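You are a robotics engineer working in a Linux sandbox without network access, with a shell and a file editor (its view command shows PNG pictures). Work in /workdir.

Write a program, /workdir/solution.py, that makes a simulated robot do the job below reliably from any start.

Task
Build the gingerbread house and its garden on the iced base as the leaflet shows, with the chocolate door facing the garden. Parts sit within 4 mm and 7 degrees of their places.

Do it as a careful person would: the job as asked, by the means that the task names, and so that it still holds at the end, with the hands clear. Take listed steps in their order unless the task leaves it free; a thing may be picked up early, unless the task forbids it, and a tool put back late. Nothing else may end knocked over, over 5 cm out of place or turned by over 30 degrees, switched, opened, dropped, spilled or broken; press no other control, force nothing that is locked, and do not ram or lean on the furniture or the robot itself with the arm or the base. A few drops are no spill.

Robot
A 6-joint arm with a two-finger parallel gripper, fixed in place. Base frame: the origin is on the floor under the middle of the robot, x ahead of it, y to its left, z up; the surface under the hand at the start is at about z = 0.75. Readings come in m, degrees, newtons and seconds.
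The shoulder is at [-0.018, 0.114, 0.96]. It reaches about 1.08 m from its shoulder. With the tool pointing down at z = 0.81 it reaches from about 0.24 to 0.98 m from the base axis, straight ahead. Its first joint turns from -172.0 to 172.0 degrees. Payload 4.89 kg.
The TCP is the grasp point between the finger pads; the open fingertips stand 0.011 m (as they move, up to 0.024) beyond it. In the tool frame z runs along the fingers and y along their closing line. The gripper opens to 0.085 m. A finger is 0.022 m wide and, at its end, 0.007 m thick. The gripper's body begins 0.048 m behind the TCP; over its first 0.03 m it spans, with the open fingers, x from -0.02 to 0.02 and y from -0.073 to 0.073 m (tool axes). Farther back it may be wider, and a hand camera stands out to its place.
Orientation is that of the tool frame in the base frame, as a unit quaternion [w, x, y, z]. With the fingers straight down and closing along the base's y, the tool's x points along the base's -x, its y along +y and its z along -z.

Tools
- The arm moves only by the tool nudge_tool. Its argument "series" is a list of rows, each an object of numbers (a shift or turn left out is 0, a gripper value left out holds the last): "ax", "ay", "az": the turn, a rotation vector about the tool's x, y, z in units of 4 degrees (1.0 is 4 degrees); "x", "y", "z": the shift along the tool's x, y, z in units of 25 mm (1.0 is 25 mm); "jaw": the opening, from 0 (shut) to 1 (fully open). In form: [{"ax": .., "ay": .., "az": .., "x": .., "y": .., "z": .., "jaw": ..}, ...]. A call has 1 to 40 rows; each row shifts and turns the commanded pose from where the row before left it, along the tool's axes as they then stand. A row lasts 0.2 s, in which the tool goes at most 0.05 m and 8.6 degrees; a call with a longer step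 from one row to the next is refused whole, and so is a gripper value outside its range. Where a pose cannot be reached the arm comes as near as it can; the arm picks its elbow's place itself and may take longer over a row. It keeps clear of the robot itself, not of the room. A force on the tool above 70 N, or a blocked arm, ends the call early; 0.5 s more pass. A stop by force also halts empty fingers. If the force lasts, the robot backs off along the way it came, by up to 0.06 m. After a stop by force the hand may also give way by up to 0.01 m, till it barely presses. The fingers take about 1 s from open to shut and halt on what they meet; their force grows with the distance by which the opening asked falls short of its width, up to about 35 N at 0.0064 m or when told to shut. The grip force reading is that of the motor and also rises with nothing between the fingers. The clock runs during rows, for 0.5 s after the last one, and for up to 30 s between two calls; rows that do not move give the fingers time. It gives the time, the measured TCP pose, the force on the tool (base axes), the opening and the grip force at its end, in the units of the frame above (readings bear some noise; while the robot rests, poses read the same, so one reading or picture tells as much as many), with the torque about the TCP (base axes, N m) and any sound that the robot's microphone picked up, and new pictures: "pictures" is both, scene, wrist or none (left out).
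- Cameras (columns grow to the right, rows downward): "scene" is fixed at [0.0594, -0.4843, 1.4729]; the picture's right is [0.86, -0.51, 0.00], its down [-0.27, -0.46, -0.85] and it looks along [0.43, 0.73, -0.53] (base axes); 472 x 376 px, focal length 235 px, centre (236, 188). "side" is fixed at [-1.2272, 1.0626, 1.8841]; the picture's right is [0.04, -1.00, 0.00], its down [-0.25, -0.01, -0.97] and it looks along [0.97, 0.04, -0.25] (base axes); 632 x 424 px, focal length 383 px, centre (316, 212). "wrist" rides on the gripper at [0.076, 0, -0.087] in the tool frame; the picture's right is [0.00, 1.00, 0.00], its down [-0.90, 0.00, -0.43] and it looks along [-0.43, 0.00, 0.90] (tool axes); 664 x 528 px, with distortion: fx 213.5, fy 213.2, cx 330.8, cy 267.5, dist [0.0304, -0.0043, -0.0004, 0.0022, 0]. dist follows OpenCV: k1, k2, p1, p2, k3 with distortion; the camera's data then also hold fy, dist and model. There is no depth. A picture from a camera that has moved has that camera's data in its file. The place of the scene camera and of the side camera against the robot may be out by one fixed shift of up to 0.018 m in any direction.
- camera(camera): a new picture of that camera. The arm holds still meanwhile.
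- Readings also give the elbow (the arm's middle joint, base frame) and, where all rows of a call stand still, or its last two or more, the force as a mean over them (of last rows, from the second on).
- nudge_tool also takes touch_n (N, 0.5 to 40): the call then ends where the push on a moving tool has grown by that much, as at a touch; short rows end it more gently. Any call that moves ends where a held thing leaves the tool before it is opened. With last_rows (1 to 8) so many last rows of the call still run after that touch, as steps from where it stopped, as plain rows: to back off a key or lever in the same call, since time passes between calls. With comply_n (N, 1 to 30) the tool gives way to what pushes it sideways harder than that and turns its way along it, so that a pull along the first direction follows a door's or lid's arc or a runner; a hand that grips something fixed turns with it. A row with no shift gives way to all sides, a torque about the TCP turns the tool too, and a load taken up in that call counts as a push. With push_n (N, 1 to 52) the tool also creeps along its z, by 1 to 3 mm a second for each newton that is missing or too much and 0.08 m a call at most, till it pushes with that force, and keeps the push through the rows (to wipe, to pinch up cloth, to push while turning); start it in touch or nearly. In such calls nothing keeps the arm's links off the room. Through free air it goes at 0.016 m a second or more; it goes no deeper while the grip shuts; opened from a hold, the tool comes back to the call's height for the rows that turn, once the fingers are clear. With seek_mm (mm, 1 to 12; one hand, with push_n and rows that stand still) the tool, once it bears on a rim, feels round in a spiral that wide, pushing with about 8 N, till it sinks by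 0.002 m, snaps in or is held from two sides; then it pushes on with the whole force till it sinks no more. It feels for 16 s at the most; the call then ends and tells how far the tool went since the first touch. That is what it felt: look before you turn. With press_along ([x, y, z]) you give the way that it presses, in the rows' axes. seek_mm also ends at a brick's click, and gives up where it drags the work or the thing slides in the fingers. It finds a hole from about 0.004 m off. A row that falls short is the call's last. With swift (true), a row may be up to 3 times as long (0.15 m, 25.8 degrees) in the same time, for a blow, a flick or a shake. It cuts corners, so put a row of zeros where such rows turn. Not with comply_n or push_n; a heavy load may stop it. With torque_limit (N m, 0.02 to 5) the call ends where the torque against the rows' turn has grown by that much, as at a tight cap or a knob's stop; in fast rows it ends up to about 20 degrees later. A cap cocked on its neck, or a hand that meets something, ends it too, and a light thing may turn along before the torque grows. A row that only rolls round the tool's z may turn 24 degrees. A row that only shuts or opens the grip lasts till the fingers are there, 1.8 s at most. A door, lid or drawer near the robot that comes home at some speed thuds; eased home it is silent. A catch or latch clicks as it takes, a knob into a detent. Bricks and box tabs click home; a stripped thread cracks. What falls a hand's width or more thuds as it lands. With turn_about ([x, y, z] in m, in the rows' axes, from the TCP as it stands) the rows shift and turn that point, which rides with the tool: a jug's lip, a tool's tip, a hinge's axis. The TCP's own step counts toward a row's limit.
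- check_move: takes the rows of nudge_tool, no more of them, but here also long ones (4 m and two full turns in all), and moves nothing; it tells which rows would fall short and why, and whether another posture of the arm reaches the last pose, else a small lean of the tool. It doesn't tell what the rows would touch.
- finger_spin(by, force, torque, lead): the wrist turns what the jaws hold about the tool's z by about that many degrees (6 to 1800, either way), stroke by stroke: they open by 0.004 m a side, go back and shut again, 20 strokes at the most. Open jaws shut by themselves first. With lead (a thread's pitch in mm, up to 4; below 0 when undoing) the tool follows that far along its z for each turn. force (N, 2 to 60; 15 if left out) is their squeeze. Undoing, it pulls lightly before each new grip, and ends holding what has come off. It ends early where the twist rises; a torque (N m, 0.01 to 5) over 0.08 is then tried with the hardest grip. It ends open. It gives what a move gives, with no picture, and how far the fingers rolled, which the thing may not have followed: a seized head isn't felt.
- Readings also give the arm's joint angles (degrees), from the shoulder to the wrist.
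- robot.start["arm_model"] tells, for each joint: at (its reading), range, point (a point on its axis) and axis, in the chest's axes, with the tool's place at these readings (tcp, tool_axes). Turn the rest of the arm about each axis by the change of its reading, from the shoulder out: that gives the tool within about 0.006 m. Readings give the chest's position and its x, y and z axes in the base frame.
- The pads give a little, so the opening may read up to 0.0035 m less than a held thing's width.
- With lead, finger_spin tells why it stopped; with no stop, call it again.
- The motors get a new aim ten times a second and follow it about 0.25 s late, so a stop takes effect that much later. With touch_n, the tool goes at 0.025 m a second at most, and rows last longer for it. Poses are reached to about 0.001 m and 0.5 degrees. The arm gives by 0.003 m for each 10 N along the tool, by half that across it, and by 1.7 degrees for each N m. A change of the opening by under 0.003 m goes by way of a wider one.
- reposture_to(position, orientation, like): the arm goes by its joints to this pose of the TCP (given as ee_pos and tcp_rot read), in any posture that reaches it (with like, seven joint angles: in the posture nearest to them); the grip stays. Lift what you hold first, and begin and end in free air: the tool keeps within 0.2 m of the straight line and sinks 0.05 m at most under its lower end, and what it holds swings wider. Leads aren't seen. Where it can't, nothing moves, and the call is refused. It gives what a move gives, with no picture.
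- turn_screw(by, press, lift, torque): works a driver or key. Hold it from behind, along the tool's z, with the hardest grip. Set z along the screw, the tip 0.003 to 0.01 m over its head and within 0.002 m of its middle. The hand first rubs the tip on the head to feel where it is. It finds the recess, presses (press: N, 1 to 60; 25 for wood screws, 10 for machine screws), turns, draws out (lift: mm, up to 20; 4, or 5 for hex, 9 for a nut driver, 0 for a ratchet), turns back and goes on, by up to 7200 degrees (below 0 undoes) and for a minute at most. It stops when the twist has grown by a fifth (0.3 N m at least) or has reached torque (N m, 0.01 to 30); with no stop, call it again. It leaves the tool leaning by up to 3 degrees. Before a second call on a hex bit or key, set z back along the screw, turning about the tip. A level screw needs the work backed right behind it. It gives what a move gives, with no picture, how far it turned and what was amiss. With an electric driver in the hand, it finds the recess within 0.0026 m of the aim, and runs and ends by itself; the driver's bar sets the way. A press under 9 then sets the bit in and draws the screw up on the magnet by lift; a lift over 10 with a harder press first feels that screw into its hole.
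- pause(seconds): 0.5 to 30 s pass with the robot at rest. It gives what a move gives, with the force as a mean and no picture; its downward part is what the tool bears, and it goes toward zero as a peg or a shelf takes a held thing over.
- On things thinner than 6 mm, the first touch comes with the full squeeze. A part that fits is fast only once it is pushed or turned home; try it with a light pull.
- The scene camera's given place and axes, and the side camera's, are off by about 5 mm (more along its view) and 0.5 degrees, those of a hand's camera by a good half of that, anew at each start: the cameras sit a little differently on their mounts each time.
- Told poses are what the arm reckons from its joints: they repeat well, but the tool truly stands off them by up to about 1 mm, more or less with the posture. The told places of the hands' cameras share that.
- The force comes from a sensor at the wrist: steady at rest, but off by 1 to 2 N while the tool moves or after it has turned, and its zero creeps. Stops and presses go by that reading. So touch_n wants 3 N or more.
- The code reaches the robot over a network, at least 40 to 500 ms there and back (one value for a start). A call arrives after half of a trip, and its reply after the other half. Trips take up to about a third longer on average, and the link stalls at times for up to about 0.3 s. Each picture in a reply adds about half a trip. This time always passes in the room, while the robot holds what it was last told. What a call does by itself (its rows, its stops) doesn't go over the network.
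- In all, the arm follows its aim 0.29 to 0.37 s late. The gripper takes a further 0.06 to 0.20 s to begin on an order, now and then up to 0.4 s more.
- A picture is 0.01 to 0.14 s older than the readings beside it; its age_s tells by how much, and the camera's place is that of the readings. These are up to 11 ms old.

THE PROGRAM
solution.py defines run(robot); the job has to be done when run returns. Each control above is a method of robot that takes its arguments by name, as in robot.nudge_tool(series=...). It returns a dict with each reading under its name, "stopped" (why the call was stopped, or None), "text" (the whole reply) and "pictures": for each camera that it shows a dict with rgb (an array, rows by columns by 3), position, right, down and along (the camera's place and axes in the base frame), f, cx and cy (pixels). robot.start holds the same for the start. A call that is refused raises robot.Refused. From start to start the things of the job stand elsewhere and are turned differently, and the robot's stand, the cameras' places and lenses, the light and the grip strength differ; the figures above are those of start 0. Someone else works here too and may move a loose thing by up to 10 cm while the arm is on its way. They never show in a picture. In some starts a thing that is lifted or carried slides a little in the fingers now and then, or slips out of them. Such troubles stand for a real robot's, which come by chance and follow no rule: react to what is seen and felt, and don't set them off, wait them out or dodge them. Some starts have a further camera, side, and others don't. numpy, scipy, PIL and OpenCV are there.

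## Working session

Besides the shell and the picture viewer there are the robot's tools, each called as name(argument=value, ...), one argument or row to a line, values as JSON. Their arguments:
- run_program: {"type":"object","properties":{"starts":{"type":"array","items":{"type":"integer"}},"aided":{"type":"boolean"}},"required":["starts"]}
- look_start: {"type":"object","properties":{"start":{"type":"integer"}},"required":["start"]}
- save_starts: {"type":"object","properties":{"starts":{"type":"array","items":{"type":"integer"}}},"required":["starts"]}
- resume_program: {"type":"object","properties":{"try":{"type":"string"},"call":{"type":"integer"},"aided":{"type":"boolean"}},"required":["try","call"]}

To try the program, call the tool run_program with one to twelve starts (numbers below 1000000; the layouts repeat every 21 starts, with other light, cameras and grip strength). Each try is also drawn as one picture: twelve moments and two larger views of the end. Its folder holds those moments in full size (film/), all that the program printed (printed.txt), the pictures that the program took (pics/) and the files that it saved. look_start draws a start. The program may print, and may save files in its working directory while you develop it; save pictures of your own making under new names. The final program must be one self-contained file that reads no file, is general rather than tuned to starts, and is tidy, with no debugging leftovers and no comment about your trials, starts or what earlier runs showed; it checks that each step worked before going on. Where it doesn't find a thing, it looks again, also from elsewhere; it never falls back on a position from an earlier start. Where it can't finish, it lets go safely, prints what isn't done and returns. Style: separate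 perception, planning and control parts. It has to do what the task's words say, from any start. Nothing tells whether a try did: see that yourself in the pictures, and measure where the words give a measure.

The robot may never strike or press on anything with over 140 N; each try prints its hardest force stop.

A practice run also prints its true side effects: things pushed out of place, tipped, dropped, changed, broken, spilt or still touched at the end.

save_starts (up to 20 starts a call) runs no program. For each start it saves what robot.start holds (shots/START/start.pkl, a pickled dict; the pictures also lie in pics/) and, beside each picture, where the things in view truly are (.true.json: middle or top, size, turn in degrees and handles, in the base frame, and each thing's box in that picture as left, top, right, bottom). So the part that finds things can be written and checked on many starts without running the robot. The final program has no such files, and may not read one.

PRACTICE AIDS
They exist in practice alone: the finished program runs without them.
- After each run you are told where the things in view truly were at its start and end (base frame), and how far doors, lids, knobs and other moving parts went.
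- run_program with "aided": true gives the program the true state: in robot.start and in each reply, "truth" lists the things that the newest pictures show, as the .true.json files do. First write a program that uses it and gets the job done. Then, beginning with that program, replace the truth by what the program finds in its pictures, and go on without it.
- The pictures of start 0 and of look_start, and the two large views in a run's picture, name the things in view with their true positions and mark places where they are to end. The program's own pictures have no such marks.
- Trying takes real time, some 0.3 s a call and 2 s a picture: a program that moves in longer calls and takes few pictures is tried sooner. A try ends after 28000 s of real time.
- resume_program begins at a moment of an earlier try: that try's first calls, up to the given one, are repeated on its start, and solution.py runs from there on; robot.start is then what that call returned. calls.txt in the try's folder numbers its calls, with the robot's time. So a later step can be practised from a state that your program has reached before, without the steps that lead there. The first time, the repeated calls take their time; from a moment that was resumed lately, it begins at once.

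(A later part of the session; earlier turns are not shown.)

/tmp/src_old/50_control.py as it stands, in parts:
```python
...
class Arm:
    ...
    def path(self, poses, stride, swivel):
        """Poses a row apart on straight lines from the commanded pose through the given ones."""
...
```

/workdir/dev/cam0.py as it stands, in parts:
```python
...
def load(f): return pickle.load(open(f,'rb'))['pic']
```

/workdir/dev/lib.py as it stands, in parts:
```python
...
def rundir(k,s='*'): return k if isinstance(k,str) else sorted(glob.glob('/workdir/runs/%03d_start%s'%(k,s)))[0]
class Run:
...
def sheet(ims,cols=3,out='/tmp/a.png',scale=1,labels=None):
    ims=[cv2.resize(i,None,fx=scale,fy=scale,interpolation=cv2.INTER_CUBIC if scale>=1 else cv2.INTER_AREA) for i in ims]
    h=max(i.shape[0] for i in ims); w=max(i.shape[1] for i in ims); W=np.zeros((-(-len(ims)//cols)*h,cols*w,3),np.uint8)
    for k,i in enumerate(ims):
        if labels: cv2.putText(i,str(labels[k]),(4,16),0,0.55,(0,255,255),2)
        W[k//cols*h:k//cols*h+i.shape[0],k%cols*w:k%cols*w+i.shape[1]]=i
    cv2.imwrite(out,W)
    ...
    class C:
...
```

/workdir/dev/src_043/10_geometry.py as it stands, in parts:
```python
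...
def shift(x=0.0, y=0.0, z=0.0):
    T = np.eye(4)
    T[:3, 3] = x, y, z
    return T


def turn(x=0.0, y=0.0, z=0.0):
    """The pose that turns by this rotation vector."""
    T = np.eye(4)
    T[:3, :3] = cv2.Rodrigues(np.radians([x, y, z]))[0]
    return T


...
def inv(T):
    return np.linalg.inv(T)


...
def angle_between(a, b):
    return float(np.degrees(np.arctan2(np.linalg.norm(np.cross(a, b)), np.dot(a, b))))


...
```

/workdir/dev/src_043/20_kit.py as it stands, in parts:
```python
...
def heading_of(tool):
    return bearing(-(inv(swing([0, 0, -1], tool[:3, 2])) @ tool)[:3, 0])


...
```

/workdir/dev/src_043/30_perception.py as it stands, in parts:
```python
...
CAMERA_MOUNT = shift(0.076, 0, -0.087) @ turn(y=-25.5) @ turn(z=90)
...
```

```bash
cd /workdir; cat runs/043_start241/printed.txt; sed -n 470,700p runs/043_start241/calls.txt | cut -c1-200; ls runs/043_start241/pics | tail -3; cat runs/043_start241/pics/*610_wrist.json 2>/dev/null | head -30
```

```text
The house and its garden are built.
470 1033.6 s pause
471 1035.2 s nudge_tool
472 1036.3 s pause
473 1037.4 s pause
474 1038.5 s pause
475 1040.1 s nudge_tool
476 1040.2 s camera
477 1042.3 s nudge_tool
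478 1046.3 s nudge_tool
479 1049.0 s nudge_tool
480 1051.1 s nudge_tool
481 1054.2 s nudge_tool
482 1056.2 s nudge_tool
483 1057.4 s nudge_tool
484 1059.6 s nudge_tool
485 1064.0 s nudge_tool
486 1066.4 s nudge_tool
487 1070.0 s nudge_tool
488 1072.8 s nudge_tool
489 1075.8 s nudge_tool
490 1079.6 s nudge_tool
491 1082.6 s nudge_tool
492 1085.4 s nudge_tool
493 1095.6 s nudge_tool
494 1097.5 s nudge_tool
495 1100.7 s nudge_tool
496 1102.2 s nudge_tool
497 1103.3 s pause
498 1104.5 s pause
499 1105.6 s pause
500 1105.7 s camera
501 1107.8 s nudge_tool
502 1112.3 s nudge_tool
503 1115.2 s nudge_tool
504 1116.8 s nudge_tool
505 1118.3 s nudge_tool
506 1119.9 s nudge_tool
507 1122.0 s nudge_tool
508 1125.3 s nudge_tool
509 1127.7 s nudge_tool
510 1129.0 s nudge_tool
511 1131.2 s nudge_tool
512 1135.4 s nudge_tool
513 1138.0 s nudge_tool
514 1140.7 s nudge_tool
515 1143.7 s nudge_tool
516 1146.4 s nudge_tool
517 1155.5 s nudge_tool
518 1157.8 s nudge_tool
519 1161.0 s nudge_tool
520 1162.1 s nudge_tool
521 1163.2 s pause
522 1164.4 s pause
523 1165.5 s pause
524 1165.6 s camera
525 1167.7 s nudge_tool
526 1172.1 s nudge_tool
527 1174.9 s nudge_tool
528 1176.5 s nudge_tool
529 1178.0 s nudge_tool
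530 1180.2 s nudge_tool
531 1183.3 s nudge_tool
532 1185.8 s nudge_tool
533 1186.9 s nudge_tool
534 1189.1 s nudge_tool
535 1193.3 s nudge_tool
536 1195.7 s nudge_tool
537 1198.2 s nudge_tool
538 1201.0 s nudge_tool
539 1203.7 s nudge_tool
540 1213.7 s nudge_tool
541 1215.5 s nudge_tool
542 1218.7 s nudge_tool
543 1220.0 s nudge_tool
544 1221.2 s pause
545 1222.3 s pause
546 1223.4 s pause
547 1223.6 s camera
548 1225.6 s nudge_tool
549 1229.8 s nudge_tool
550 1232.3 s nudge_tool
551 1233.8 s nudge_tool
552 1235.4 s nudge_tool
553 1236.9 s nudge_tool
554 1238.5 s nudge_tool
555 1240.1 s nudge_tool
556 1241.6 s nudge_tool
557 1243.2 s nudge_tool
558 1244.7 s nudge_tool
559 1246.3 s nudge_tool
560 1247.8 s nudge_tool
561 1249.4 s nudge_tool
562 1251.6 s nudge_tool
563 1254.6 s nudge_tool
564 1257.0 s nudge_tool
565 1258.2 s nudge_tool
566 1260.3 s nudge_tool
567 1264.5 s nudge_tool
568 1266.9 s nudge_tool
569 1269.5 s nudge_tool
570 1272.3 s nudge_tool
571 1274.9 s nudge_tool
572 1285.7 s nudge_tool
573 1287.4 s nudge_tool
574 1290.5 s nudge_tool
575 1291.9 s nudge_tool
576 1293.0 s pause
577 1294.2 s pause
578 1295.3 s pause
579 1295.5 s camera
580 1297.5 s nudge_tool
581 1302.4 s nudge_tool
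582 1305.5 s nudge_tool
583 1307.1 s nudge_tool
584 1308.6 s nudge_tool
585 1310.2 s nudge_tool
586 1311.8 s nudge_tool
587 1313.3 s nudge_tool
588 1315.5 s nudge_tool
589 1319.3 s nudge_tool
590 1321.7 s nudge_tool
591 1322.8 s nudge_tool
592 1325.0 s nudge_tool
593 1329.0 s nudge_tool
594 1330.9 s nudge_tool
595 1334.0 s nudge_tool
596 1335.7 s nudge_tool
597 1337.0 s nudge_tool
598 1338.6 s nudge_tool
599 1340.0 s nudge_tool
600 1340.1 s camera
601 1342.1 s nudge_tool
602 1345.5 s nudge_tool
603 1347.9 s nudge_tool
604 1350.2 s nudge_tool
605 1352.4 s nudge_tool
606 1355.0 s nudge_tool
607 1357.3 s nudge_tool
608 1360.2 s nudge_tool
609 1362.6 s nudge_tool
610 1364.9 s nudge_tool
611 1367.4 s nudge_tool
612 1370.0 s nudge_tool
613 1372.5 s nudge_tool
614 1375.0 s nudge_tool
615 1377.6 s nudge_tool
616 1379.2 s nudge_tool
617 1380.8 s nudge_tool
618 1382.4 s nudge_tool
619 1383.9 s nudge_tool
620 1385.5 s nudge_tool
621 1387.0 s nudge_tool
622 1388.6 s nudge_tool
623 1390.1 s nudge_tool
624 1391.7 s nudge_tool
625 1393.8 s nudge_tool
626 1396.0 s nudge_tool
627 1397.7 s nudge_tool
628 1398.9 s nudge_tool
629 1401.0 s nudge_tool
630 1407.7 s nudge_tool
631 1409.5 s nudge_tool
632 1412.7 s nudge_tool
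633 1414.3 s nudge_tool
634 1415.8 s nudge_tool
635 1417.4 s nudge_tool
636 1419.0 s nudge_tool
637 1420.5 s nudge_tool
638 1422.1 s nudge_tool
639 1423.6 s nudge_tool
640 1425.2 s nudge_tool
641 1426.7 s nudge_tool
642 1428.1 s nudge_tool
643 1429.9 s nudge_tool
644 1430.0 s camera
645 1432.0 s nudge_tool
646 1435.0 s nudge_tool
647 1437.2 s nudge_tool
648 1439.8 s nudge_tool
649 1442.1 s nudge_tool
650 1444.4 s nudge_tool
651 1446.6 s nudge_tool
652 1449.2 s nudge_tool
653 1451.3 s nudge_tool
654 1453.9 s nudge_tool
655 1456.2 s nudge_tool
656 1458.4 s nudge_tool
657 1460.6 s nudge_tool
658 1463.1 s nudge_tool
659 1464.8 s nudge_tool
660 1467.0 s nudge_tool
661 1469.2 s nudge_tool
662 1470.9 s nudge_tool
663 1472.0 s nudge_tool
664 1474.2 s nudge_tool
665 1479.8 s nudge_tool
666 1482.5 s nudge_tool
667 1485.2 s nudge_tool
668 1493.7 s nudge_tool
669 1497.3 s nudge_tool
670 1500.0 s nudge_tool
671 1503.0 s nudge_tool
672 1507.4 s nudge_tool
673 1510.2 s nudge_tool
674 1512.8 s nudge_tool
675 1521.5 s nudge_tool
676 1523.2 s nudge_tool
677 1526.4 s nudge_tool
678 1527.5 s nudge_tool
679 1528.7 s pause
680 1529.8 s pause
681 1530.9 s pause
682 1531.1 s camera
683 1533.1 s nudge_tool
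684 1537.1 s nudge_tool
685 1539.8 s nudge_tool
686 1542.0 s nudge_tool
687 1545.1 s nudge_tool
688 1547.6 s nudge_tool
689 1548.8 s nudge_tool
690 1550.9 s nudge_tool
691 1555.1 s nudge_tool
692 1558.0 s nudge_tool
693 1560.6 s nudge_tool
694 1571.9 s nudge_tool
756_wrist.png
757_wrist.json
757_wrist.png
```

View /workdir/runs/043_start241/film.png

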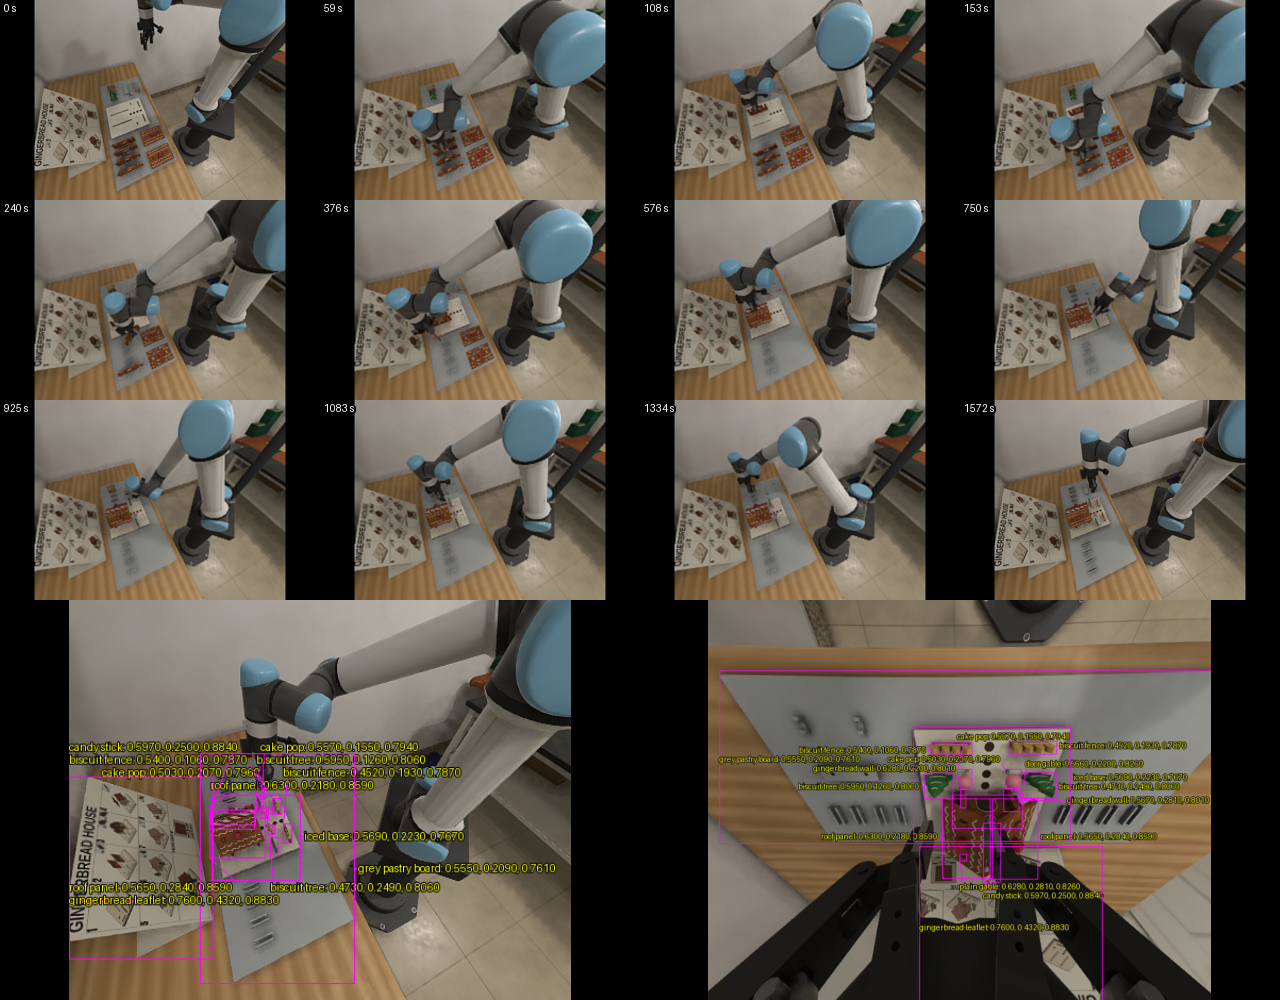

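```bash
cd /workdir; sed -n 290,470p runs/043_start241/calls.txt | awk '{printf "%s:%s:%s ", $1,int($2),substr($4,1,3)}'; echo; ls runs/043_start241/pics | wc -l; ls runs/043_start241/pics | head -20 | tr '\n' ' '; cat runs/043_start241/pics/757_wrist.json; cat dev/drop.sh dev/drop.py dev/exp_drop.py dev/build.sh src/90_debug.py
```

```text
290:654:nud 291:656:nud 292:657:nud 293:659:nud 294:660:nud 295:662:nud 296:663:nud 297:665:nud 298:666:nud 299:668:nud 300:670:nud 301:672:nud 302:673:nud 303:674:cam 304:676:nud 305:679:nud 306:681:nud 307:683:nud 308:685:nud 309:688:nud 310:690:nud 311:692:nud 312:694:nud 313:696:nud 314:698:nud 315:700:nud 316:701:nud 317:703:nud 318:706:nud 319:708:nud 320:709:nud 321:711:nud 322:716:nud 323:717:nud 324:720:nud 325:721:nud 326:723:pau 327:724:pau 328:725:pau 329:725:cam 330:727:nud 331:732:nud 332:736:nud 333:740:nud 334:745:nud 335:749:nud 336:752:nud 337:754:nud 338:755:nud 339:757:nud 340:758:nud 341:760:nud 342:762:nud 343:763:nud 344:765:nud 345:767:nud 346:770:nud 347:773:nud 348:774:nud 349:776:nud 350:781:nud 351:783:nud 352:787:nud 353:789:nud 354:792:nud 355:797:nud 356:800:nud 357:803:nud 358:812:nud 359:813:nud 360:817:nud 361:819:nud 362:820:nud 363:821:pau 364:823:pau 365:824:pau 366:825:nud 367:826:pau 368:828:pau 369:829:pau 370:830:nud 371:831:pau 372:832:pau 373:834:pau 374:834:cam 375:836:nud 376:840:nud 377:845:nud 378:849:nud 379:855:nud 380:858:nud 381:860:nud 382:861:nud 383:862:nud 384:864:nud 385:871:nud 386:877:nud 387:879:nud 388:882:nud 389:883:nud 390:884:pau 391:885:pau 392:886:pau 393:888:nud 394:889:pau 395:890:pau 396:892:pau 397:893:nud 398:895:pau 399:896:pau 400:897:pau 401:899:nud 402:900:pau 403:901:pau 404:902:pau 405:904:nud 406:905:pau 407:906:pau 408:907:pau 409:909:nud 410:910:pau 411:911:pau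 412:912:pau 413:914:nud 414:915:pau 415:916:pau 416:917:pau 417:918:cam 418:920:nud 419:925:nud 420:929:nud 421:933:nud 422:938:nud 423:941:nud 424:943:nud 425:944:nud 426:946:nud 427:948:nud 428:951:nud 429:954:nud 430:955:nud 431:957:nud 432:962:nud 433:964:nud 434:968:nud 435:970:nud 436:973:nud 437:977:nud 438:979:nud 439:982:nud 440:993:nud 441:995:nud 442:998:nud 443:1000:nud 444:1001:pau 445:1002:pau 446:1003:pau 447:1005:nud 448:1006:pau 449:1007:pau 450:1008:pau 451:1010:nud 452:1011:pau 453:1012:pau 454:1013:pau 455:1015:nud 456:1016:pau 457:1017:pau 458:1018:pau 459:1020:nud 460:1021:pau 461:1022:pau 462:1023:pau 463:1025:nud 464:1026:pau 465:1027:pau 466:1028:pau 467:1030:nud 468:1031:pau 469:1032:pau 470:1033:pau 
618
000_scene.json 000_scene.png 000_side.json 000_side.png 000_wrist.json 000_wrist.png 001_wrist.json 001_wrist.png 002_wrist.json 002_wrist.png 004_wrist.json 004_wrist.png 005_wrist.json 005_wrist.png 007_wrist.json 007_wrist.png 008_wrist.json 008_wrist.png 010_wrist.json 010_wrist.png {"position": [0.4779, 0.0584, 0.9676], "right": [-0.7052, 0.709, 0.0013], "down": [0.5782, 0.574, 0.5799], "along": [0.4104, 0.4096, -0.8147], "f": 213.5, "cx": 330.8, "cy": 267.5, "fy": 213.2, "dist": [0.0304, -0.0043, -0.0004, 0.0022, 0], "model": "radial", "age_s": 0.032}#!/bin/bash
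sed "s/__ONLY__/$1/; s/__DROP__/$2/" /workdir/dev/exp_drop.py > /tmp/exp.py; /workdir/dev/build.sh exp /tmp/exp.py
from lib import *
from scipy.optimize import minimize
from multiprocessing import Pool
KIT=lambda rng: shift(rng.uniform(0.46,0.68),0.258,0.776)@turn(z=-45)
kin=kin_of(None)
def scene(i,rng):
    parts=leaflet()
    for p in parts[:i]: p.pose=p.seats[0]; p.missing=False
    for p,(x,y) in zip(parts[9:11],((0.165,-0.09),(0.16,0.11))):
        if p.missing: p.pose=shift(x,y,-0.006)@turn(z=rng.uniform(-60,60))@POP_LYING; p.missing=False
    return parts
def things(parts,*but): return [(BASE,np.eye(4)),(FIXTURES,np.eye(4))]+[(p.kind.shape,p.pose) for p in parts if p not in but]
def fallen(i,seed):
    rng=np.random.default_rng(seed); parts=scene(i,rng); p=parts[i]; kit=KIT(rng); P=Planner(kin,kit,things(parts,p))
    plan=P.take(p); held=inv(plan.grip.tool); seat=P.seat(p.seats,held,0.015)
    rt=P.route(shift(z=.015)@p.pose@plan.grip.tool,shift(z=.01)@seat@shift(z=(p.kind.lead_in+5)*MM)@inv(held),0.008,apply(held,p.kind.shape.skin))
    H=np.maximum(P.floor,P.reliefs[1]-0.5*MM); H=cv2.morphologyEx(H,cv2.MORPH_CLOSE,np.ones((4,4),np.uint8))-0.2*MM
    skin=p.kind.shape.skin; gap=lambda T:(H[P.cells(apply(T,skin))]-apply(T,skin)[:,2]).max()
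    k=rng.integers(1,len(rt)-2); T=rt[k]@held; v=(rt[k+1]-rt[k])[:3,3]
    T=shift(*rng.normal(0,0.006,2),0)@T@turn(z=rng.normal(0,6)); T=shift(z=gap(T))@T
    side=np.sign(v@T[:3,1])*(1 if rng.random()<0.8 else -1)
    piv=lambda a: T@shift(y=side*4*MM)@turn(x=-side*a)@shift(y=-side*4*MM)
    a=0
    while a<120 and (a<6 or gap(piv(a+1))<0.8*MM): a+=1
    T=piv(a); c=shift(*apply(T,skin.mean(0)))
    if a>55 or T[2,3]>0.02:
        at=lambda w:c@turn(w[0],w[1],0)@inv(c)@T
        best=minimize(lambda w:gap(at(w)),[0,0],method='Nelder-Mead',options=dict(initial_simplex=[[0,0],[4,0],[0,4]],xatol=.1,fatol=1e-5)).x
        T=at(best)
    T=shift(z=gap(T)-0.4*MM)@T
    p.pose=settled(p.kind,T); return parts,p,P
def test(a):
    i,seed=a; parts,p,P=fallen(i,seed); first=p.pose; chain=[]; t=time.time()
    try:
        for _ in range(5):
            plan=P.take(p); chain.append('%d:%.0f'%(p.kind.grips.index(plan.grip),plan.cost))
            if plan.rest is None: break
            g=plan.grip.tool; P.route(shift(z=.015)@p.pose@g,shift(z=.02)@plan.rest@g,plan.grip.pinch.opening(0),apply(inv(g),p.kind.shape.skin))
            p.pose=plan.rest
        else: chain.append('LOOP')
    except (Trouble,Hopeless) as e: chain.append('FAIL '+str(e))
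    return i,seed,np.round((first@p.kind.shape.middle)[:3,3]*1000).astype(int).tolist(),round(angle_between(first[:3,2],[0,0,1])),round(bearing(first[:3,0])),chain,round(time.time()-t,1)
if __name__=='__main__':
    cv2.setNumThreads(1)
    idx=[int(x) for x in sys.argv[1].split(',')]; n=int(sys.argv[2])
    with Pool(os.cpu_count()) as pool: R=pool.map(test,[(i,s) for i in idx for s in range(n)],1)
    for i in idx:
        rs=[r for r in R if r[0]==i]; bad=[r for r in rs if r[5][-1][0] in 'FL']
        print(NAMES[i],i,'fail',len(bad),'of',len(rs),'moves',np.bincount([len(r[5]) for r in rs if r not in bad]),'tmax',max(r[6] for r in rs),'risky',sum(float(r[5][0].split(':')[1])>30 for r in rs if r not in bad))
        for r in (rs if len(sys.argv)>3 else bad): print('   ',*r[1:])

_ONLY, _DROP = __ONLY__, __DROP__
def run(robot):
    job = Job(robot); arm = job.arm
    rng = np.random.default_rng(int(np.asarray(robot.start['pictures']['wrist']['rgb'], np.int64).sum()))
    todo = {int(rng.choice(g)) for g in _DROP}; carry = job.carry
    def faulty(pose):
        hold = job.hold
        if job.parts.index(hold.part) in todo and hold.plan.rest is None:
            todo.discard(job.parts.index(hold.part))
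            route = job.route_for(pose, 4.5 * MM)
            k = int(rng.integers(len(route) * 45 // 100, len(route) - 2))
            arm.move(*route[:k], stride=0.02)
            note("DROPPED at", k, "of", len(route), six(arm.pose @ hold.held))
            arm.move(*route[k:k + 2], stride=0.004, opening=hold.plan.grip.pinch.opening(3.2), look=True)
            arm.lost = True; raise Trouble("dropped")
        return carry(pose)
    job.carry = faulty
    job.find_base()
    for part in job.parts:
        if part.missing: job.search(part)
    for i in _ONLY:
        part = job.parts[i]; note("=====", part.kind.name)
        try: job.install(part)
        except (Trouble, Hopeless) as e:
            note("FAILED", e); print("failed", i, e)
            if job.hold: job.free_hand()
            if i < 6: break
    job.look(hand(0, -0.1, 0.17, 90, 10))
#!/bin/bash
# build.sh            debug build;  build.sh final;  build.sh exp FILE (FILE redefines run)
cd /workdir/src
if [ "$1" = final ]; then cat [1-8]*.py | grep -v '^ *note(' > ../solution.py
elif [ "$1" = exp ]; then cat [1-8]*.py $2 9*.py > ../solution.py
else cat [1-9]*.py > ../solution.py; fi
python3 -m py_compile ../solution.py


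# ---- debug wrapper
import pickle as _pk, time as _tm, traceback as _tb, sys as _sys
np.set_printoptions(precision=2, suppress=True, floatmode='fixed', sign=' ', linewidth=200)
_LOG = open("log.txt", "w")
def note(*a):
    print(*[round(float(x), 3) if isinstance(x, float) else x for x in a], file=_LOG, flush=True)
def six(T): return np.r_[T[:3, 3] * 1000, rotvec(T)]
class _Spy:
    def __init__(s, robot):
        s._r = robot; s.start = robot.start; s.Refused = robot.Refused; s.calls = []; s.n = 0; s.job = None
    def __getattr__(s, name):
        f = getattr(s._r, name)
        def g(**k):
            o = f(**k); s.n += 1
            if 'ee_pos' not in o: o = {**s.job.arm.reply, **o}
            d = {a: b for a, b in o.items() if a != 'pictures'}
            d['pictures'] = {c: {a: b for a, b in p.items() if a != 'rgb'} for c, p in (o.get('pictures') or {}).items()}
            for c, p in d['pictures'].items(): p['sum'] = int(np.asarray(o['pictures'][c]['rgb'], np.int64).sum())
            d['call'] = name; d['args'] = k; d['n'] = s.n
            j = s.job; rig = j.arm.rig
            d['kit'] = rig.kit; d['mount'] = rig.mount; d['gain'] = rig.gain
            d['parts'] = [None if p.missing else p.pose for p in j.parts]; d['held'] = j.hold and j.hold.held; d['carried'] = j.parts.index(j.hold.part) if j.hold else None
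            T = inv(rig.kit) @ reading_pose(o); where = f"{T[:3,3]*1000} h{heading_of(T):.0f} l{angle_between(T[:3,2],[0,0,-1]):.0f}"
            s.calls.append(d)
            extra = [l[:110] for l in o['text'].split('\n') if l.split(':')[0] not in ('time','ee_pos','tcp_rot','wrist_force','wrist_torque','width','gripper_force','joint angles','elbow','chest position','chest axes','pictures','mean force') and not l.startswith(('joints allow','truth'))]
            if name != 'check_move':
                note(f"  #{s.n} t{o.get('time')} {name[:1]}{len(k.get('series',[])) or ''} {where} F{o.get('wrist_force')} w{o.get('width')} g{o.get('gripper_force')}", 'PIC' if d['pictures'] else '', *[f'{a}={b}' for a, b in k.items() if a not in ('series','pictures','camera')], *extra)
            return o
        return g
_run = run
_init = Job.__init__
def _init2(self, robot):
    robot.job = self; _init(self, robot)
Job.__init__ = _init2
def run(robot):
    spy = _Spy(robot); t = _tm.time()
    try: _run(spy)
    except Exception:
        note(_tb.format_exc()); raise
    finally:
        _pk.dump(spy.calls, open('calls.pkl', 'wb')); note('real time', _tm.time() - t, 'cpu', _tm.process_time(), _sys.version)
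```

```bash
cd /workdir; cat src/30_perception.py; sed -n 88,125p src/20_kit.py
```

```text
# ====================================================================================== perception

CAMERA_MOUNT = shift(0.076, 0, -0.087) @ turn(y=-25.5) @ turn(z=90)


@dataclass
class Rig:
    """What is calibrated: the kit frame in the robot's frame, the camera on the tool, and its white balance."""
    kit: np.ndarray = field(default_factory=lambda: shift(z=BASE_HEIGHT))
    mount: np.ndarray = field(default_factory=CAMERA_MOUNT.copy)
    gain: np.ndarray = field(default_factory=lambda: np.ones(3))


def reading_pose(reply):
    """The tool's pose in the robot's frame; the wrist camera's axes, where given, are the finer reading."""
    T = shift(*reply["ee_pos"])
    picture = (reply.get("pictures") or {}).get("wrist")
    if picture:
        axes = np.array([picture[k] for k in ("right", "down", "along")]).T
        T[:3, :3] = Rotation.from_matrix(axes).as_matrix() @ CAMERA_MOUNT[:3, :3].T
    else:
        T[:3, :3] = Rotation.from_quat(np.roll(reply["tcp_rot"], -1)).as_matrix()
    return T


class Shot:
    """A wrist picture, with the tool's pose in the kit frame."""

    def __init__(self, reply, rig):
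        picture = reply["pictures"]["wrist"]
        self.rgb = (np.asarray(picture["rgb"]) * rig.gain).astype(np.float32)
        self.focal = np.array([picture["f"], picture.get("fy", picture["f"])])
        self.centre = np.array([picture["cx"], picture["cy"]])
        self.distortion = np.asarray(picture.get("dist", np.zeros(5)), float)
        self.tool = inv(rig.kit) @ reading_pose(reply)
        self.mount, self.gripper = rig.mount, gripper(round(reply["width"], 4))

    @property
    def camera(self):
        return self.tool @ self.mount

    @property
    def eye(self):
        return self.camera[:3, 3]

    def past_fingers(self, hiding=Shape()):
        """The same shot, taken as if the gripper hid nothing, or only as much as this shape."""
        bare = copy(self)
        bare.gripper = hiding
        return bare

    def project(self, points, camera=None):
        q = apply(inv(self.camera if camera is None else camera), points)
        depth = np.maximum(q[..., 2], 0.3 * np.abs(q[..., :2]).max(-1) + 1e-6)
        x, y = q[..., 0] / depth, q[..., 1] / depth
        k1, k2, p1, p2, k3 = self.distortion
        r = np.minimum(x * x + y * y, 4.5)
        gain = 1 + r * (k1 + r * (k2 + r * k3))
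        return np.stack([x * gain + 2 * p1 * x * y + p2 * (r + 2 * x * x),
                         y * gain + 2 * p2 * x * y + p1 * (r + 2 * y * y)], -1) * self.focal + self.centre

    def rays(self, pixels):
        """Unit directions of view through the pixels."""
        flat = (np.reshape(pixels, (-1, 1, 2)) - self.centre) / self.focal
        flat = cv2.undistortPoints(flat, np.eye(3), self.distortion)[:, 0]
        return unit(np.c_[flat, np.ones(len(flat))]) @ self.camera[:3, :3].T

    def sample(self, pixels, image=None, smooth=cv2.INTER_LINEAR):
        spots = np.asarray(pixels, np.float32)
        values = cv2.remap(self.rgb if image is None else image, spots.reshape(-1, spots.shape[-2], 2), None, smooth,
                           borderMode=cv2.BORDER_REPLICATE)
        return values.reshape(spots.shape[:-1] + values.shape[2:])

    def framed(self, pixels, margin=5):
        return ((pixels > margin) & (pixels < np.array(self.rgb.shape[1::-1]) - 1 - margin)).all(-1)

    def ground(self, pixels, level):
        """Where the rays through the pixels meet a level plane; far away if they don't."""
        rays = self.rays(pixels)
        return self.eye + rays * (level - self.eye[2]) / np.minimum(rays[:, 2:], -0.01)

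    def mask(self, things=(), margin=3):
        """The pixels that the gripper and the things, given as (shape, pose), may cover."""
        mask = np.zeros(self.rgb.shape[:2], np.uint8)
        for shape, at in [(self.gripper, self.tool), *things]:
            for solid in shape.solids:
                pixels = self.project(apply(at, solid.vertices))
                if self.framed(pixels, -100).any():
                    cv2.fillConvexPoly(mask, cv2.convexHull(np.round(pixels).astype(np.int32)), 1)
        return cv2.dilate(mask, np.ones((2 * margin + 1,) * 2, np.uint8))

    def sees(self, points, things=()):
        """Which points show in the picture, past the gripper and the things."""
        seen = self.framed(self.project(points))
        for shape, at in [(self.gripper, self.tool), *things]:
            local, eye = apply(inv(at), points), apply(inv(at), self.eye)
            for solid in shape.solids:
                if seen.any():
                    seen[seen] = ~solid.blocks(local[seen], eye)
        return seen

    def normals(self, points, along):
        """Pixels of edge samples, and unit normals of the edges in the picture."""
        pixels = self.project(points)
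        tangent = unit(self.project(points + along * 0.1 * MM) - pixels)
        return pixels, tangent[..., ::-1] * [-1, 1]

    def find_edges(self, pixels, normals, reach, rising=False):
        """Where the clearest edge lies along each normal, and how strong it is."""
        steps = np.arange(-reach - 2, reach + 2.01, 0.25)
        line = pixels[:, None] + normals[:, None] * steps[:, None]
        tangent = (normals[:, ::-1] * [1, -1])[:, None]
        profile = np.mean([self.sample(line + k * tangent, smooth=cv2.INTER_CUBIC) for k in (-1, 0, 1)], 0)
        slope = 4 * gaussian_filter1d(profile, 2, axis=1, order=1)
        strength = slope.mean(2) if rising else np.sqrt((slope ** 2).mean(2))
        peaks = (strength[:, 1:-1] >= strength[:, :-2]) & (strength[:, 1:-1] > strength[:, 2:])
        merit = peaks * strength[:, 1:-1] * (np.abs(steps[1:-1]) <= reach) / (1 + (steps[1:-1] / reach) ** 2)
        rows, i = np.arange(len(pixels)), merit.argmax(1) + 1
        a, b, c = (strength[rows, i + k] for k in (-1, 0, 1))
        offset = steps[i] + 0.25 * np.clip((a - c) / (2 * (a - 2 * b + c) - 1e-9), -1, 1)
        return pixels + normals * offset[:, None], np.where(merit.max(1) > 0, b, 0)

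    def top_view(self, level, things=()):
        """The picture laid out on a level plane: the cells' places, their colours, and which are in plain view."""
        axis = np.arange(-0.55, 0.55, CELL)
        x, y = np.meshgrid(axis + self.tool[0, 3], axis + self.tool[1, 3])
        places = np.dstack([x, y, np.full_like(x, level)])
        pixels = self.project(places)
        seen = self.framed(pixels) & (self.sample(pixels, self.mask(things), cv2.INTER_NEAREST) == 0)
        return places, self.sample(pixels), seen


CELL = 2.5 * MM      # of top views


def match_pattern(places, evidence, outlines, half):
    """The level pose at which the outlines best match the evidence of a top view, and the match (0 to 1)."""
    noise = np.random.default_rng(0).normal(0, 0.01, evidence.shape)
    evidence = (cv2.GaussianBlur(evidence, (0, 0), 1.5) + noise).astype(np.float32)
    best = None, 0.0
    for yaw in range(0, 360, 3):
        pattern = np.zeros((2 * half + 1,) * 2, np.float32)
        for outline in outlines:
            corners = np.array(outline) * MM @ turn(z=yaw)[:2, :2].T / CELL + half
            cv2.fillPoly(pattern, [np.round(corners * 16).astype(np.int32)], 1.0, shift=4)
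        match = cv2.matchTemplate(evidence, cv2.GaussianBlur(pattern, (0, 0), 1.5), cv2.TM_CCOEFF_NORMED)
        _, score, _, (column, row) = cv2.minMaxLoc(match)
        if score > best[1]:
            best = shift(*places[row + half, column + half]) @ turn(z=yaw), score
    return best


def hunt(merits, slack, count=1200):
    """The six numbers, each within about its slack, for the move that scores best; by random tries that close in.

    merits(moves, reach) rates moves, the best so far first, by what lies `reach` pixels to either side of edges."""
    random, elite = np.random.default_rng(0), np.zeros((1, 6))
    for scatter, reach in ((1.0, 3.0), (0.4, 2.0), (0.15, 1.5), (0.06, 1.0)):
        tries = np.vstack([elite, random.choice(elite, count) + random.normal(0, scatter, (count, 6)) * slack])
        elite = tries[np.argsort(0.5 * ((tries / slack) ** 2).sum(1) - merits(steps(tries), reach))[:30]]
    return elite[0]


def solve(misfit, start, spread, softness):
    """Robust least squares on pixel misfits, with each unknown held toward zero by its spread."""
    def residuals(v):
        r = misfit(v)
        return np.r_[np.sign(r) * softness * np.sqrt(np.log1p((r / softness) ** 2)), v / spread]

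    return least_squares(residuals, start, x_scale=spread, max_nfev=25).x


# ------------------------------------------------------------------------------------ the iced base

def base_edges():
    """Samples on the edges of the iced top: points, directions, and normals toward the icing."""
    rows = []
    rims = [(o, 0, 1) for o in BASE_SLOTS + BASE_HOLES] + [(o, 0.8, 1) for o in BASE_PATH]
    for outline, height, sign in rims + [(oblong(0, 0, 240.2, 250.2), 0, -1)]:
        corners = np.c_[outline, np.full(len(outline), height)] * MM
        for a, b in zip(corners, np.roll(corners, -1, 0)):
            count, along = max(1, int(np.linalg.norm(b - a) / (4 * MM))), unit(b - a)
            rows += [(point, along, sign * np.cross(along, [0, 0, 1])) for point in between(a, b, count)]
    return np.array(rows).transpose(1, 0, 2)


BASE_EDGES = base_edges()


def match_base(shot, base, reach, things=()):
    """Edge points of the iced top, the pixels where they were found, their normals, and the share of the
    visible ones that were found."""
    points, along, toward_icing = BASE_EDGES
    on_rim = np.abs(points).max(1) > 0.12
    side_shows = ((apply(inv(base), shot.eye) - points) * toward_icing).sum(1) < 0
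    seen = shot.sees(apply(base, points), things) & ~(on_rim & side_shows)
    if seen.sum() < 10:
        return points[:0], np.zeros((0, 2)), np.zeros((0, 2)), 0.0
    placed = apply(base, points[seen])
    pixels, normals = shot.normals(placed, along[seen] @ base[:3, :3].T)
    icing = shot.project(placed + toward_icing[seen] @ base[:3, :3].T * 0.1 * MM) - pixels
    normals *= np.sign((icing * normals).sum(1))[:, None]
    found, strength = shot.find_edges(pixels, normals, reach, rising=True)
    good = strength > 4
    return points[seen][good], found[good], normals[good], good.mean()


def spot_base(shot):
    """A rough pose of the iced base from its pattern of slots, and how well that matched (0 to 1)."""
    places, colours, seen = shot.top_view(0.0)
    grey = colours.min(2)
    around = cv2.morphologyEx(grey, cv2.MORPH_CLOSE, np.ones((9, 9), np.uint8))
    dark = np.clip((around - grey) / (around + 20), 0, 0.4) * seen
    on_white = np.clip(around / np.percentile(around[seen], 98), 0, 1) ** 2
    return match_pattern(places, dark * on_white, BASE_SLOTS + BASE_HOLES + BASE_PATH, 55)


def register(shot, base, reaches=(4, 2, 1.5), slack=1.5, twist=0.15, things=()):
    """The base's pose as this shot shows it near the given one, and the share of its edges that bear it out."""
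    v = np.zeros(6)
    for reach in reaches:
        points, found, normals, share = match_base(shot, base @ step(v), reach, things)
        if len(points) < 30:
            return base, 0.0
        misfit = lambda v: ((shot.project(apply(base @ step(v), points)) - found) * normals).sum(1)
        v = solve(misfit, v, np.array([slack] * 3 + [min(twist, 0.3)] * 2 + [twist]), reach / 4)
    return base @ step(v), share * (np.abs(misfit(v)) < 0.7).mean()


def follow_base(shot, base, things):
    """Like register, but it also finds a base that has been pushed aside."""
    points, _, toward_icing = BASE_EDGES[:, shot.sees(apply(base, BASE_EDGES[0]), things)]

    def merits(moves, reach):
        icing, beside = (shot.sample(shot.project(apply(base @ moves, points + aside * toward_icing))).min(-1)
                         for aside in (reach * MM, -reach * MM))
        return np.tanh((icing - beside) / 25).sum(1)

    found = [register(shot, base, things=things)]
    if found[0][1] < 0.85 and len(points) > 30:
        pushed = base @ step(hunt(merits, np.array([22, 22, 0.01, 0.01, 0.01, 4]), 4000))
        found.append(register(shot, pushed, twist=0.5, things=things))
    return max(found, key=lambda entry: entry[1])


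def calibrate(shots, rig):
    """A better rig from several shots of the base, and the share of the base's edges that bear it out."""
    def unpack(v):
        cameras = [shot.tool @ step(v[10 + 6 * i:16 + 6 * i]) @ CAMERA_MOUNT @ step(v[4:10])
                   for i, shot in enumerate(shots)]
        return step([*v[:3], 0, 0, v[3]]), cameras

    def misfit(v):
        base, cameras = unpack(v)
        return np.concatenate([((shot.project(apply(base, points), camera) - found) * normals).sum(1)
                               for shot, camera, (points, found, normals, _) in zip(shots, cameras, matches)])

    own = [register(shot, np.eye(4), (10, 6, 3, 2), 20, 3)[0] for shot in shots]
    matches = [match_base(shot, base, 2) for shot, base in zip(shots, own)]
    if min(len(match[0]) for match in matches) < 30:
        return rig, 0.0
    spread = np.array([50, 50, 20, 10] + [6] * 3 + [0.6] * 3 + ([0.3] * 3 + [0.05] * 3) * len(shots))
    v = solve(misfit, solve(misfit, 0 * spread, spread, 5.0), spread, 0.5)
    share = (np.abs(misfit(v)) < 0.7).mean() * np.mean([match[3] for match in matches])
    spots = grid(np.arange(-100, 101, 20), np.arange(-80, 121, 20), [0]) * MM
    icing = [shot.sample(shot.project(p[shot.sees(p)])) for shot, p in zip(shots, (apply(b, spots) for b in own))]
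    gain = rig.gain * 170 / np.median(np.vstack(icing), 0)
    return Rig(rig.kit @ unpack(v)[0], CAMERA_MOUNT @ step(v[4:10]), gain), share
BASE_HOLES = [ring(side * 36, -58, 6.8, 8) for side in (-1, 1)]
BASE_PATH = [ring(0, -28 - 24 * k, 15.9, 16) for k in range(4)]
RACKS = -180, -225, -275, -325, 180, 225, 275, 320
POP_STAND = [(x * MM, -50 * MM, -16 * MM) for x in (220, 280)]
POP_HOLES = [(x * MM, -58 * MM, SLOT) for x in (-36, 36)]
FIXTURES = Shape(block(250, -50, 100, 28, -18, -4),
                 *[block(x, y, 8, 6, -18, -4) for x in (205, 295) for y in (-139, -121)],
                 *[block(x + side * 7, 55, 5, 50, -18, -7) for x in RACKS for side in (-1, 1)])
LEAFLET = Shape(Prism([(158, -26), (250, 245), (420, 245), (420, -26)], -300, 300, SIDEWAYS))

UPRIGHT, POP_LYING = np.eye(4), turn(y=-79)
FLAT, ON_END = [turn(x=90), turn(x=-90)], [turn(y=90), turn(y=-90)]


@dataclass(eq=False)
class Kind:
    """A kind of part.  Lengths are in millimetres."""
    name: str
    shape: Shape
    tint: tuple          # its shares of red and green under white light
    grips: list
    stances: list        # how it can rest on a level surface
    lead_in: float       # the way that it goes into its place
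    foot: tuple          # a point that has to meet its place exactly, and so has its mirror image
    leeway: float = 0.6  # by how much the foot may miss and yet go in
    stray: tuple = (4, 2, 0.5, 0.3, 0.3, 1.5)    # how it may be off where it stands: shifts and turns in its own axes
    slide: tuple = (4, 0.05, 4, 0.05, 5, 0.05)   # how it may move in the fingers, in the tool's axes

    @property
    def feet(self):
        return np.multiply(self.foot, [[1, 1, 1], [-1, -1, 1]]) * MM


def on_slope(down, up):
    """The point of a gable that is `down` its slope from the apex and `up` off that slope."""
    c, s = np.cos(np.radians(PITCH)), np.sin(np.radians(PITCH))
    return down * c + up * s, 101 - down * s + up * c
```

```bash
cd /workdir/dev; cat >> lib.py <<'EOF'
def pics(k,st,base):
    """pictures of a run without logs: number -> (file, tool pose in K)"""
    kit=shift(base[0],base[1],0.776)@turn(z=-45); out={}
    for f in sorted(glob.glob(rundir(k,st)+'/pics/*_wrist.json')):
        p=json.load(open(f)); C=shift(*p['position']); C[:3,:3]=np.array([p[a] for a in('right','down','along')]).T
        out[int(os.path.basename(f)[:3])]=(f[:-4]+'png',inv(kit)@C@inv(CAMERA_MOUNT))
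    return out
EOF
cat > /tmp/t.py <<'EOF'
from lib import *
P=pics(43,241,(0.569,0.223))
for n,(f,T) in P.items():
    if 345<n<560: print(n,np.round(T[:3,3]*1000,1).tolist(),'h%.0f l%.0f'%(heading_of(T),angle_between(T[:3,2],[0,0,-1])))
EOF
python3 - < /tmp/t.py
```

```text
352 [226.7, 54.0, 60.4] h90 l0
353 [227.0, 54.2, 74.1] h90 l0
354 [216.5, 44.7, 77.3] h97 l0
355 [199.5, 25.0, 76.9] h108 l0
356 [182.7, 3.1, 76.3] h119 l0
357 [171.9, -12.2, 65.8] h126 l0
358 [154.8, -33.4, 65.9] h137 l0
359 [143.6, -45.6, 83.2] h144 l0
360 [126.8, -57.8, 84.4] h155 l0
361 [111.1, -62.1, 83.0] h165 l0
362 [88.4, -51.3, 84.1] h-180 l0
366 [88.6, -51.1, 74.6] h-180 l0
367 [88.8, -51.0, 67.5] h-180 l0
371 [88.6, -51.3, 122.7] h-180 l0
372 [174.9, -83.4, 63.6] h-161 l36
379 [174.9, -83.1, 8.7] h-162 l36
380 [174.9, -83.3, 23.5] h-162 l36
381 [140.7, -116.8, 29.5] h-176 l32
382 [99.4, -123.6, 46.3] h168 l30
383 [58.1, -110.2, 56.9] h150 l32
384 [16.8, -87.3, 62.9] h132 l37
385 [-31.2, -73.3, 63.3] h111 l45
396 [-30.5, -72.2, 54.4] h111 l45
397 [-30.7, -71.9, 47.5] h111 l45
400 [-25.4, -110.4, 86.0] h111 l45
401 [2.6, -21.2, 189.1] h90 l10
402 [-32.2, -37.1, 164.4] h90 l0
403 [-5.9, 133.7, 96.7] h90 l10
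404 [54.7, 139.1, 96.4] h90 l10
406 [38.4, 163.9, 96.8] h90 l5
407 [-82.4, -14.6, 103.6] h90 l10
408 [18.8, -15.2, 153.2] h90 l10
409 [-32.3, -104.5, 103.6] h90 l5
410 [205.3, -169.1, 62.0] h129 l0
427 [204.9, -169.6, 7.9] h131 l0
428 [205.1, -170.0, 22.0] h131 l0
429 [190.8, -167.6, 13.7] h91 l0
430 [176.7, -165.3, 13.2] h44 l0
431 [162.7, -163.3, 27.6] h0 l0
432 [158.0, -160.9, 16.8] h-48 l1
437 [157.2, -160.5, 62.2] h-48 l1
438 [1.9, -21.5, 189.5] h90 l10
439 [156.5, -162.5, 63.1] h158 l44
471 [156.1, -161.8, 7.4] h152 l44
472 [154.9, -160.6, 22.3] h152 l44
473 [128.0, -140.8, 30.4] h132 l28
475 [102.0, -120.4, 50.2] h112 l16
476 [72.2, -97.6, 62.8] h90 l20
477 [38.3, -72.0, 65.1] h64 l39
482 [38.4, -70.9, 55.2] h64 l39
483 [38.3, -70.8, 48.3] h64 l39
486 [44.4, -104.8, 91.0] h64 l39
487 [2.7, -21.1, 189.8] h90 l10
488 [34.1, -40.1, 163.9] h90 l0
489 [-114.4, 103.9, 116.7] h90 l10
490 [-13.2, 103.0, 141.4] h90 l10
491 [-63.8, 13.7, 141.8] h90 l5
492 [-16.6, -16.1, 151.8] h90 l10
494 [83.6, -15.8, 126.3] h90 l10
495 [33.6, -107.0, 101.0] h90 l5
496 [45.2, -104.6, 91.4] h81 l38
533 [36.5, -72.1, 48.7] h81 l38
534 [33.8, -72.2, 62.1] h81 l38
535 [39.3, -72.0, 66.7] h63 l41
537 [39.1, -72.0, 56.6] h63 l41
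538 [39.2, -71.7, 49.6] h63 l41
541 [46.3, -106.8, 90.9] h63 l41
542 [3.5, -21.4, 190.1] h90 l10
543 [39.0, -42.3, 138.9] h90 l0
544 [-46.2, 138.8, 90.2] h90 l10
545 [2.8, 132.0, 64.6] h90 l10
546 [-33.1, 163.4, 90.9] h90 l5
547 [-9.9, -20.1, 151.9] h90 l10
548 [89.8, -19.8, 102.0] h90 l10
550 [39.5, -109.7, 102.6] h90 l5
551 [12.3, -105.9, 88.0] h85 l43
558 [33.0, -74.8, 46.6] h85 l43
559 [33.2, -76.6, 61.9] h85 l43
```

```bash
cd /workdir/dev; cat > /tmp/t.py <<'EOF'
from lib import *
P=pics(43,241,(0.569,0.223))
ns=[471,472,477,482,483,486,488,496,533,534,535,537,538,541,543,551]
sheet([np.clip(cv2.imread(P[n][0])[170:400,215:445]*1.3,0,255).astype(np.uint8) for n in ns],4,scale=1.6,labels=ns)
EOF
python3 - < /tmp/t.py
```

```text
(no output)
```

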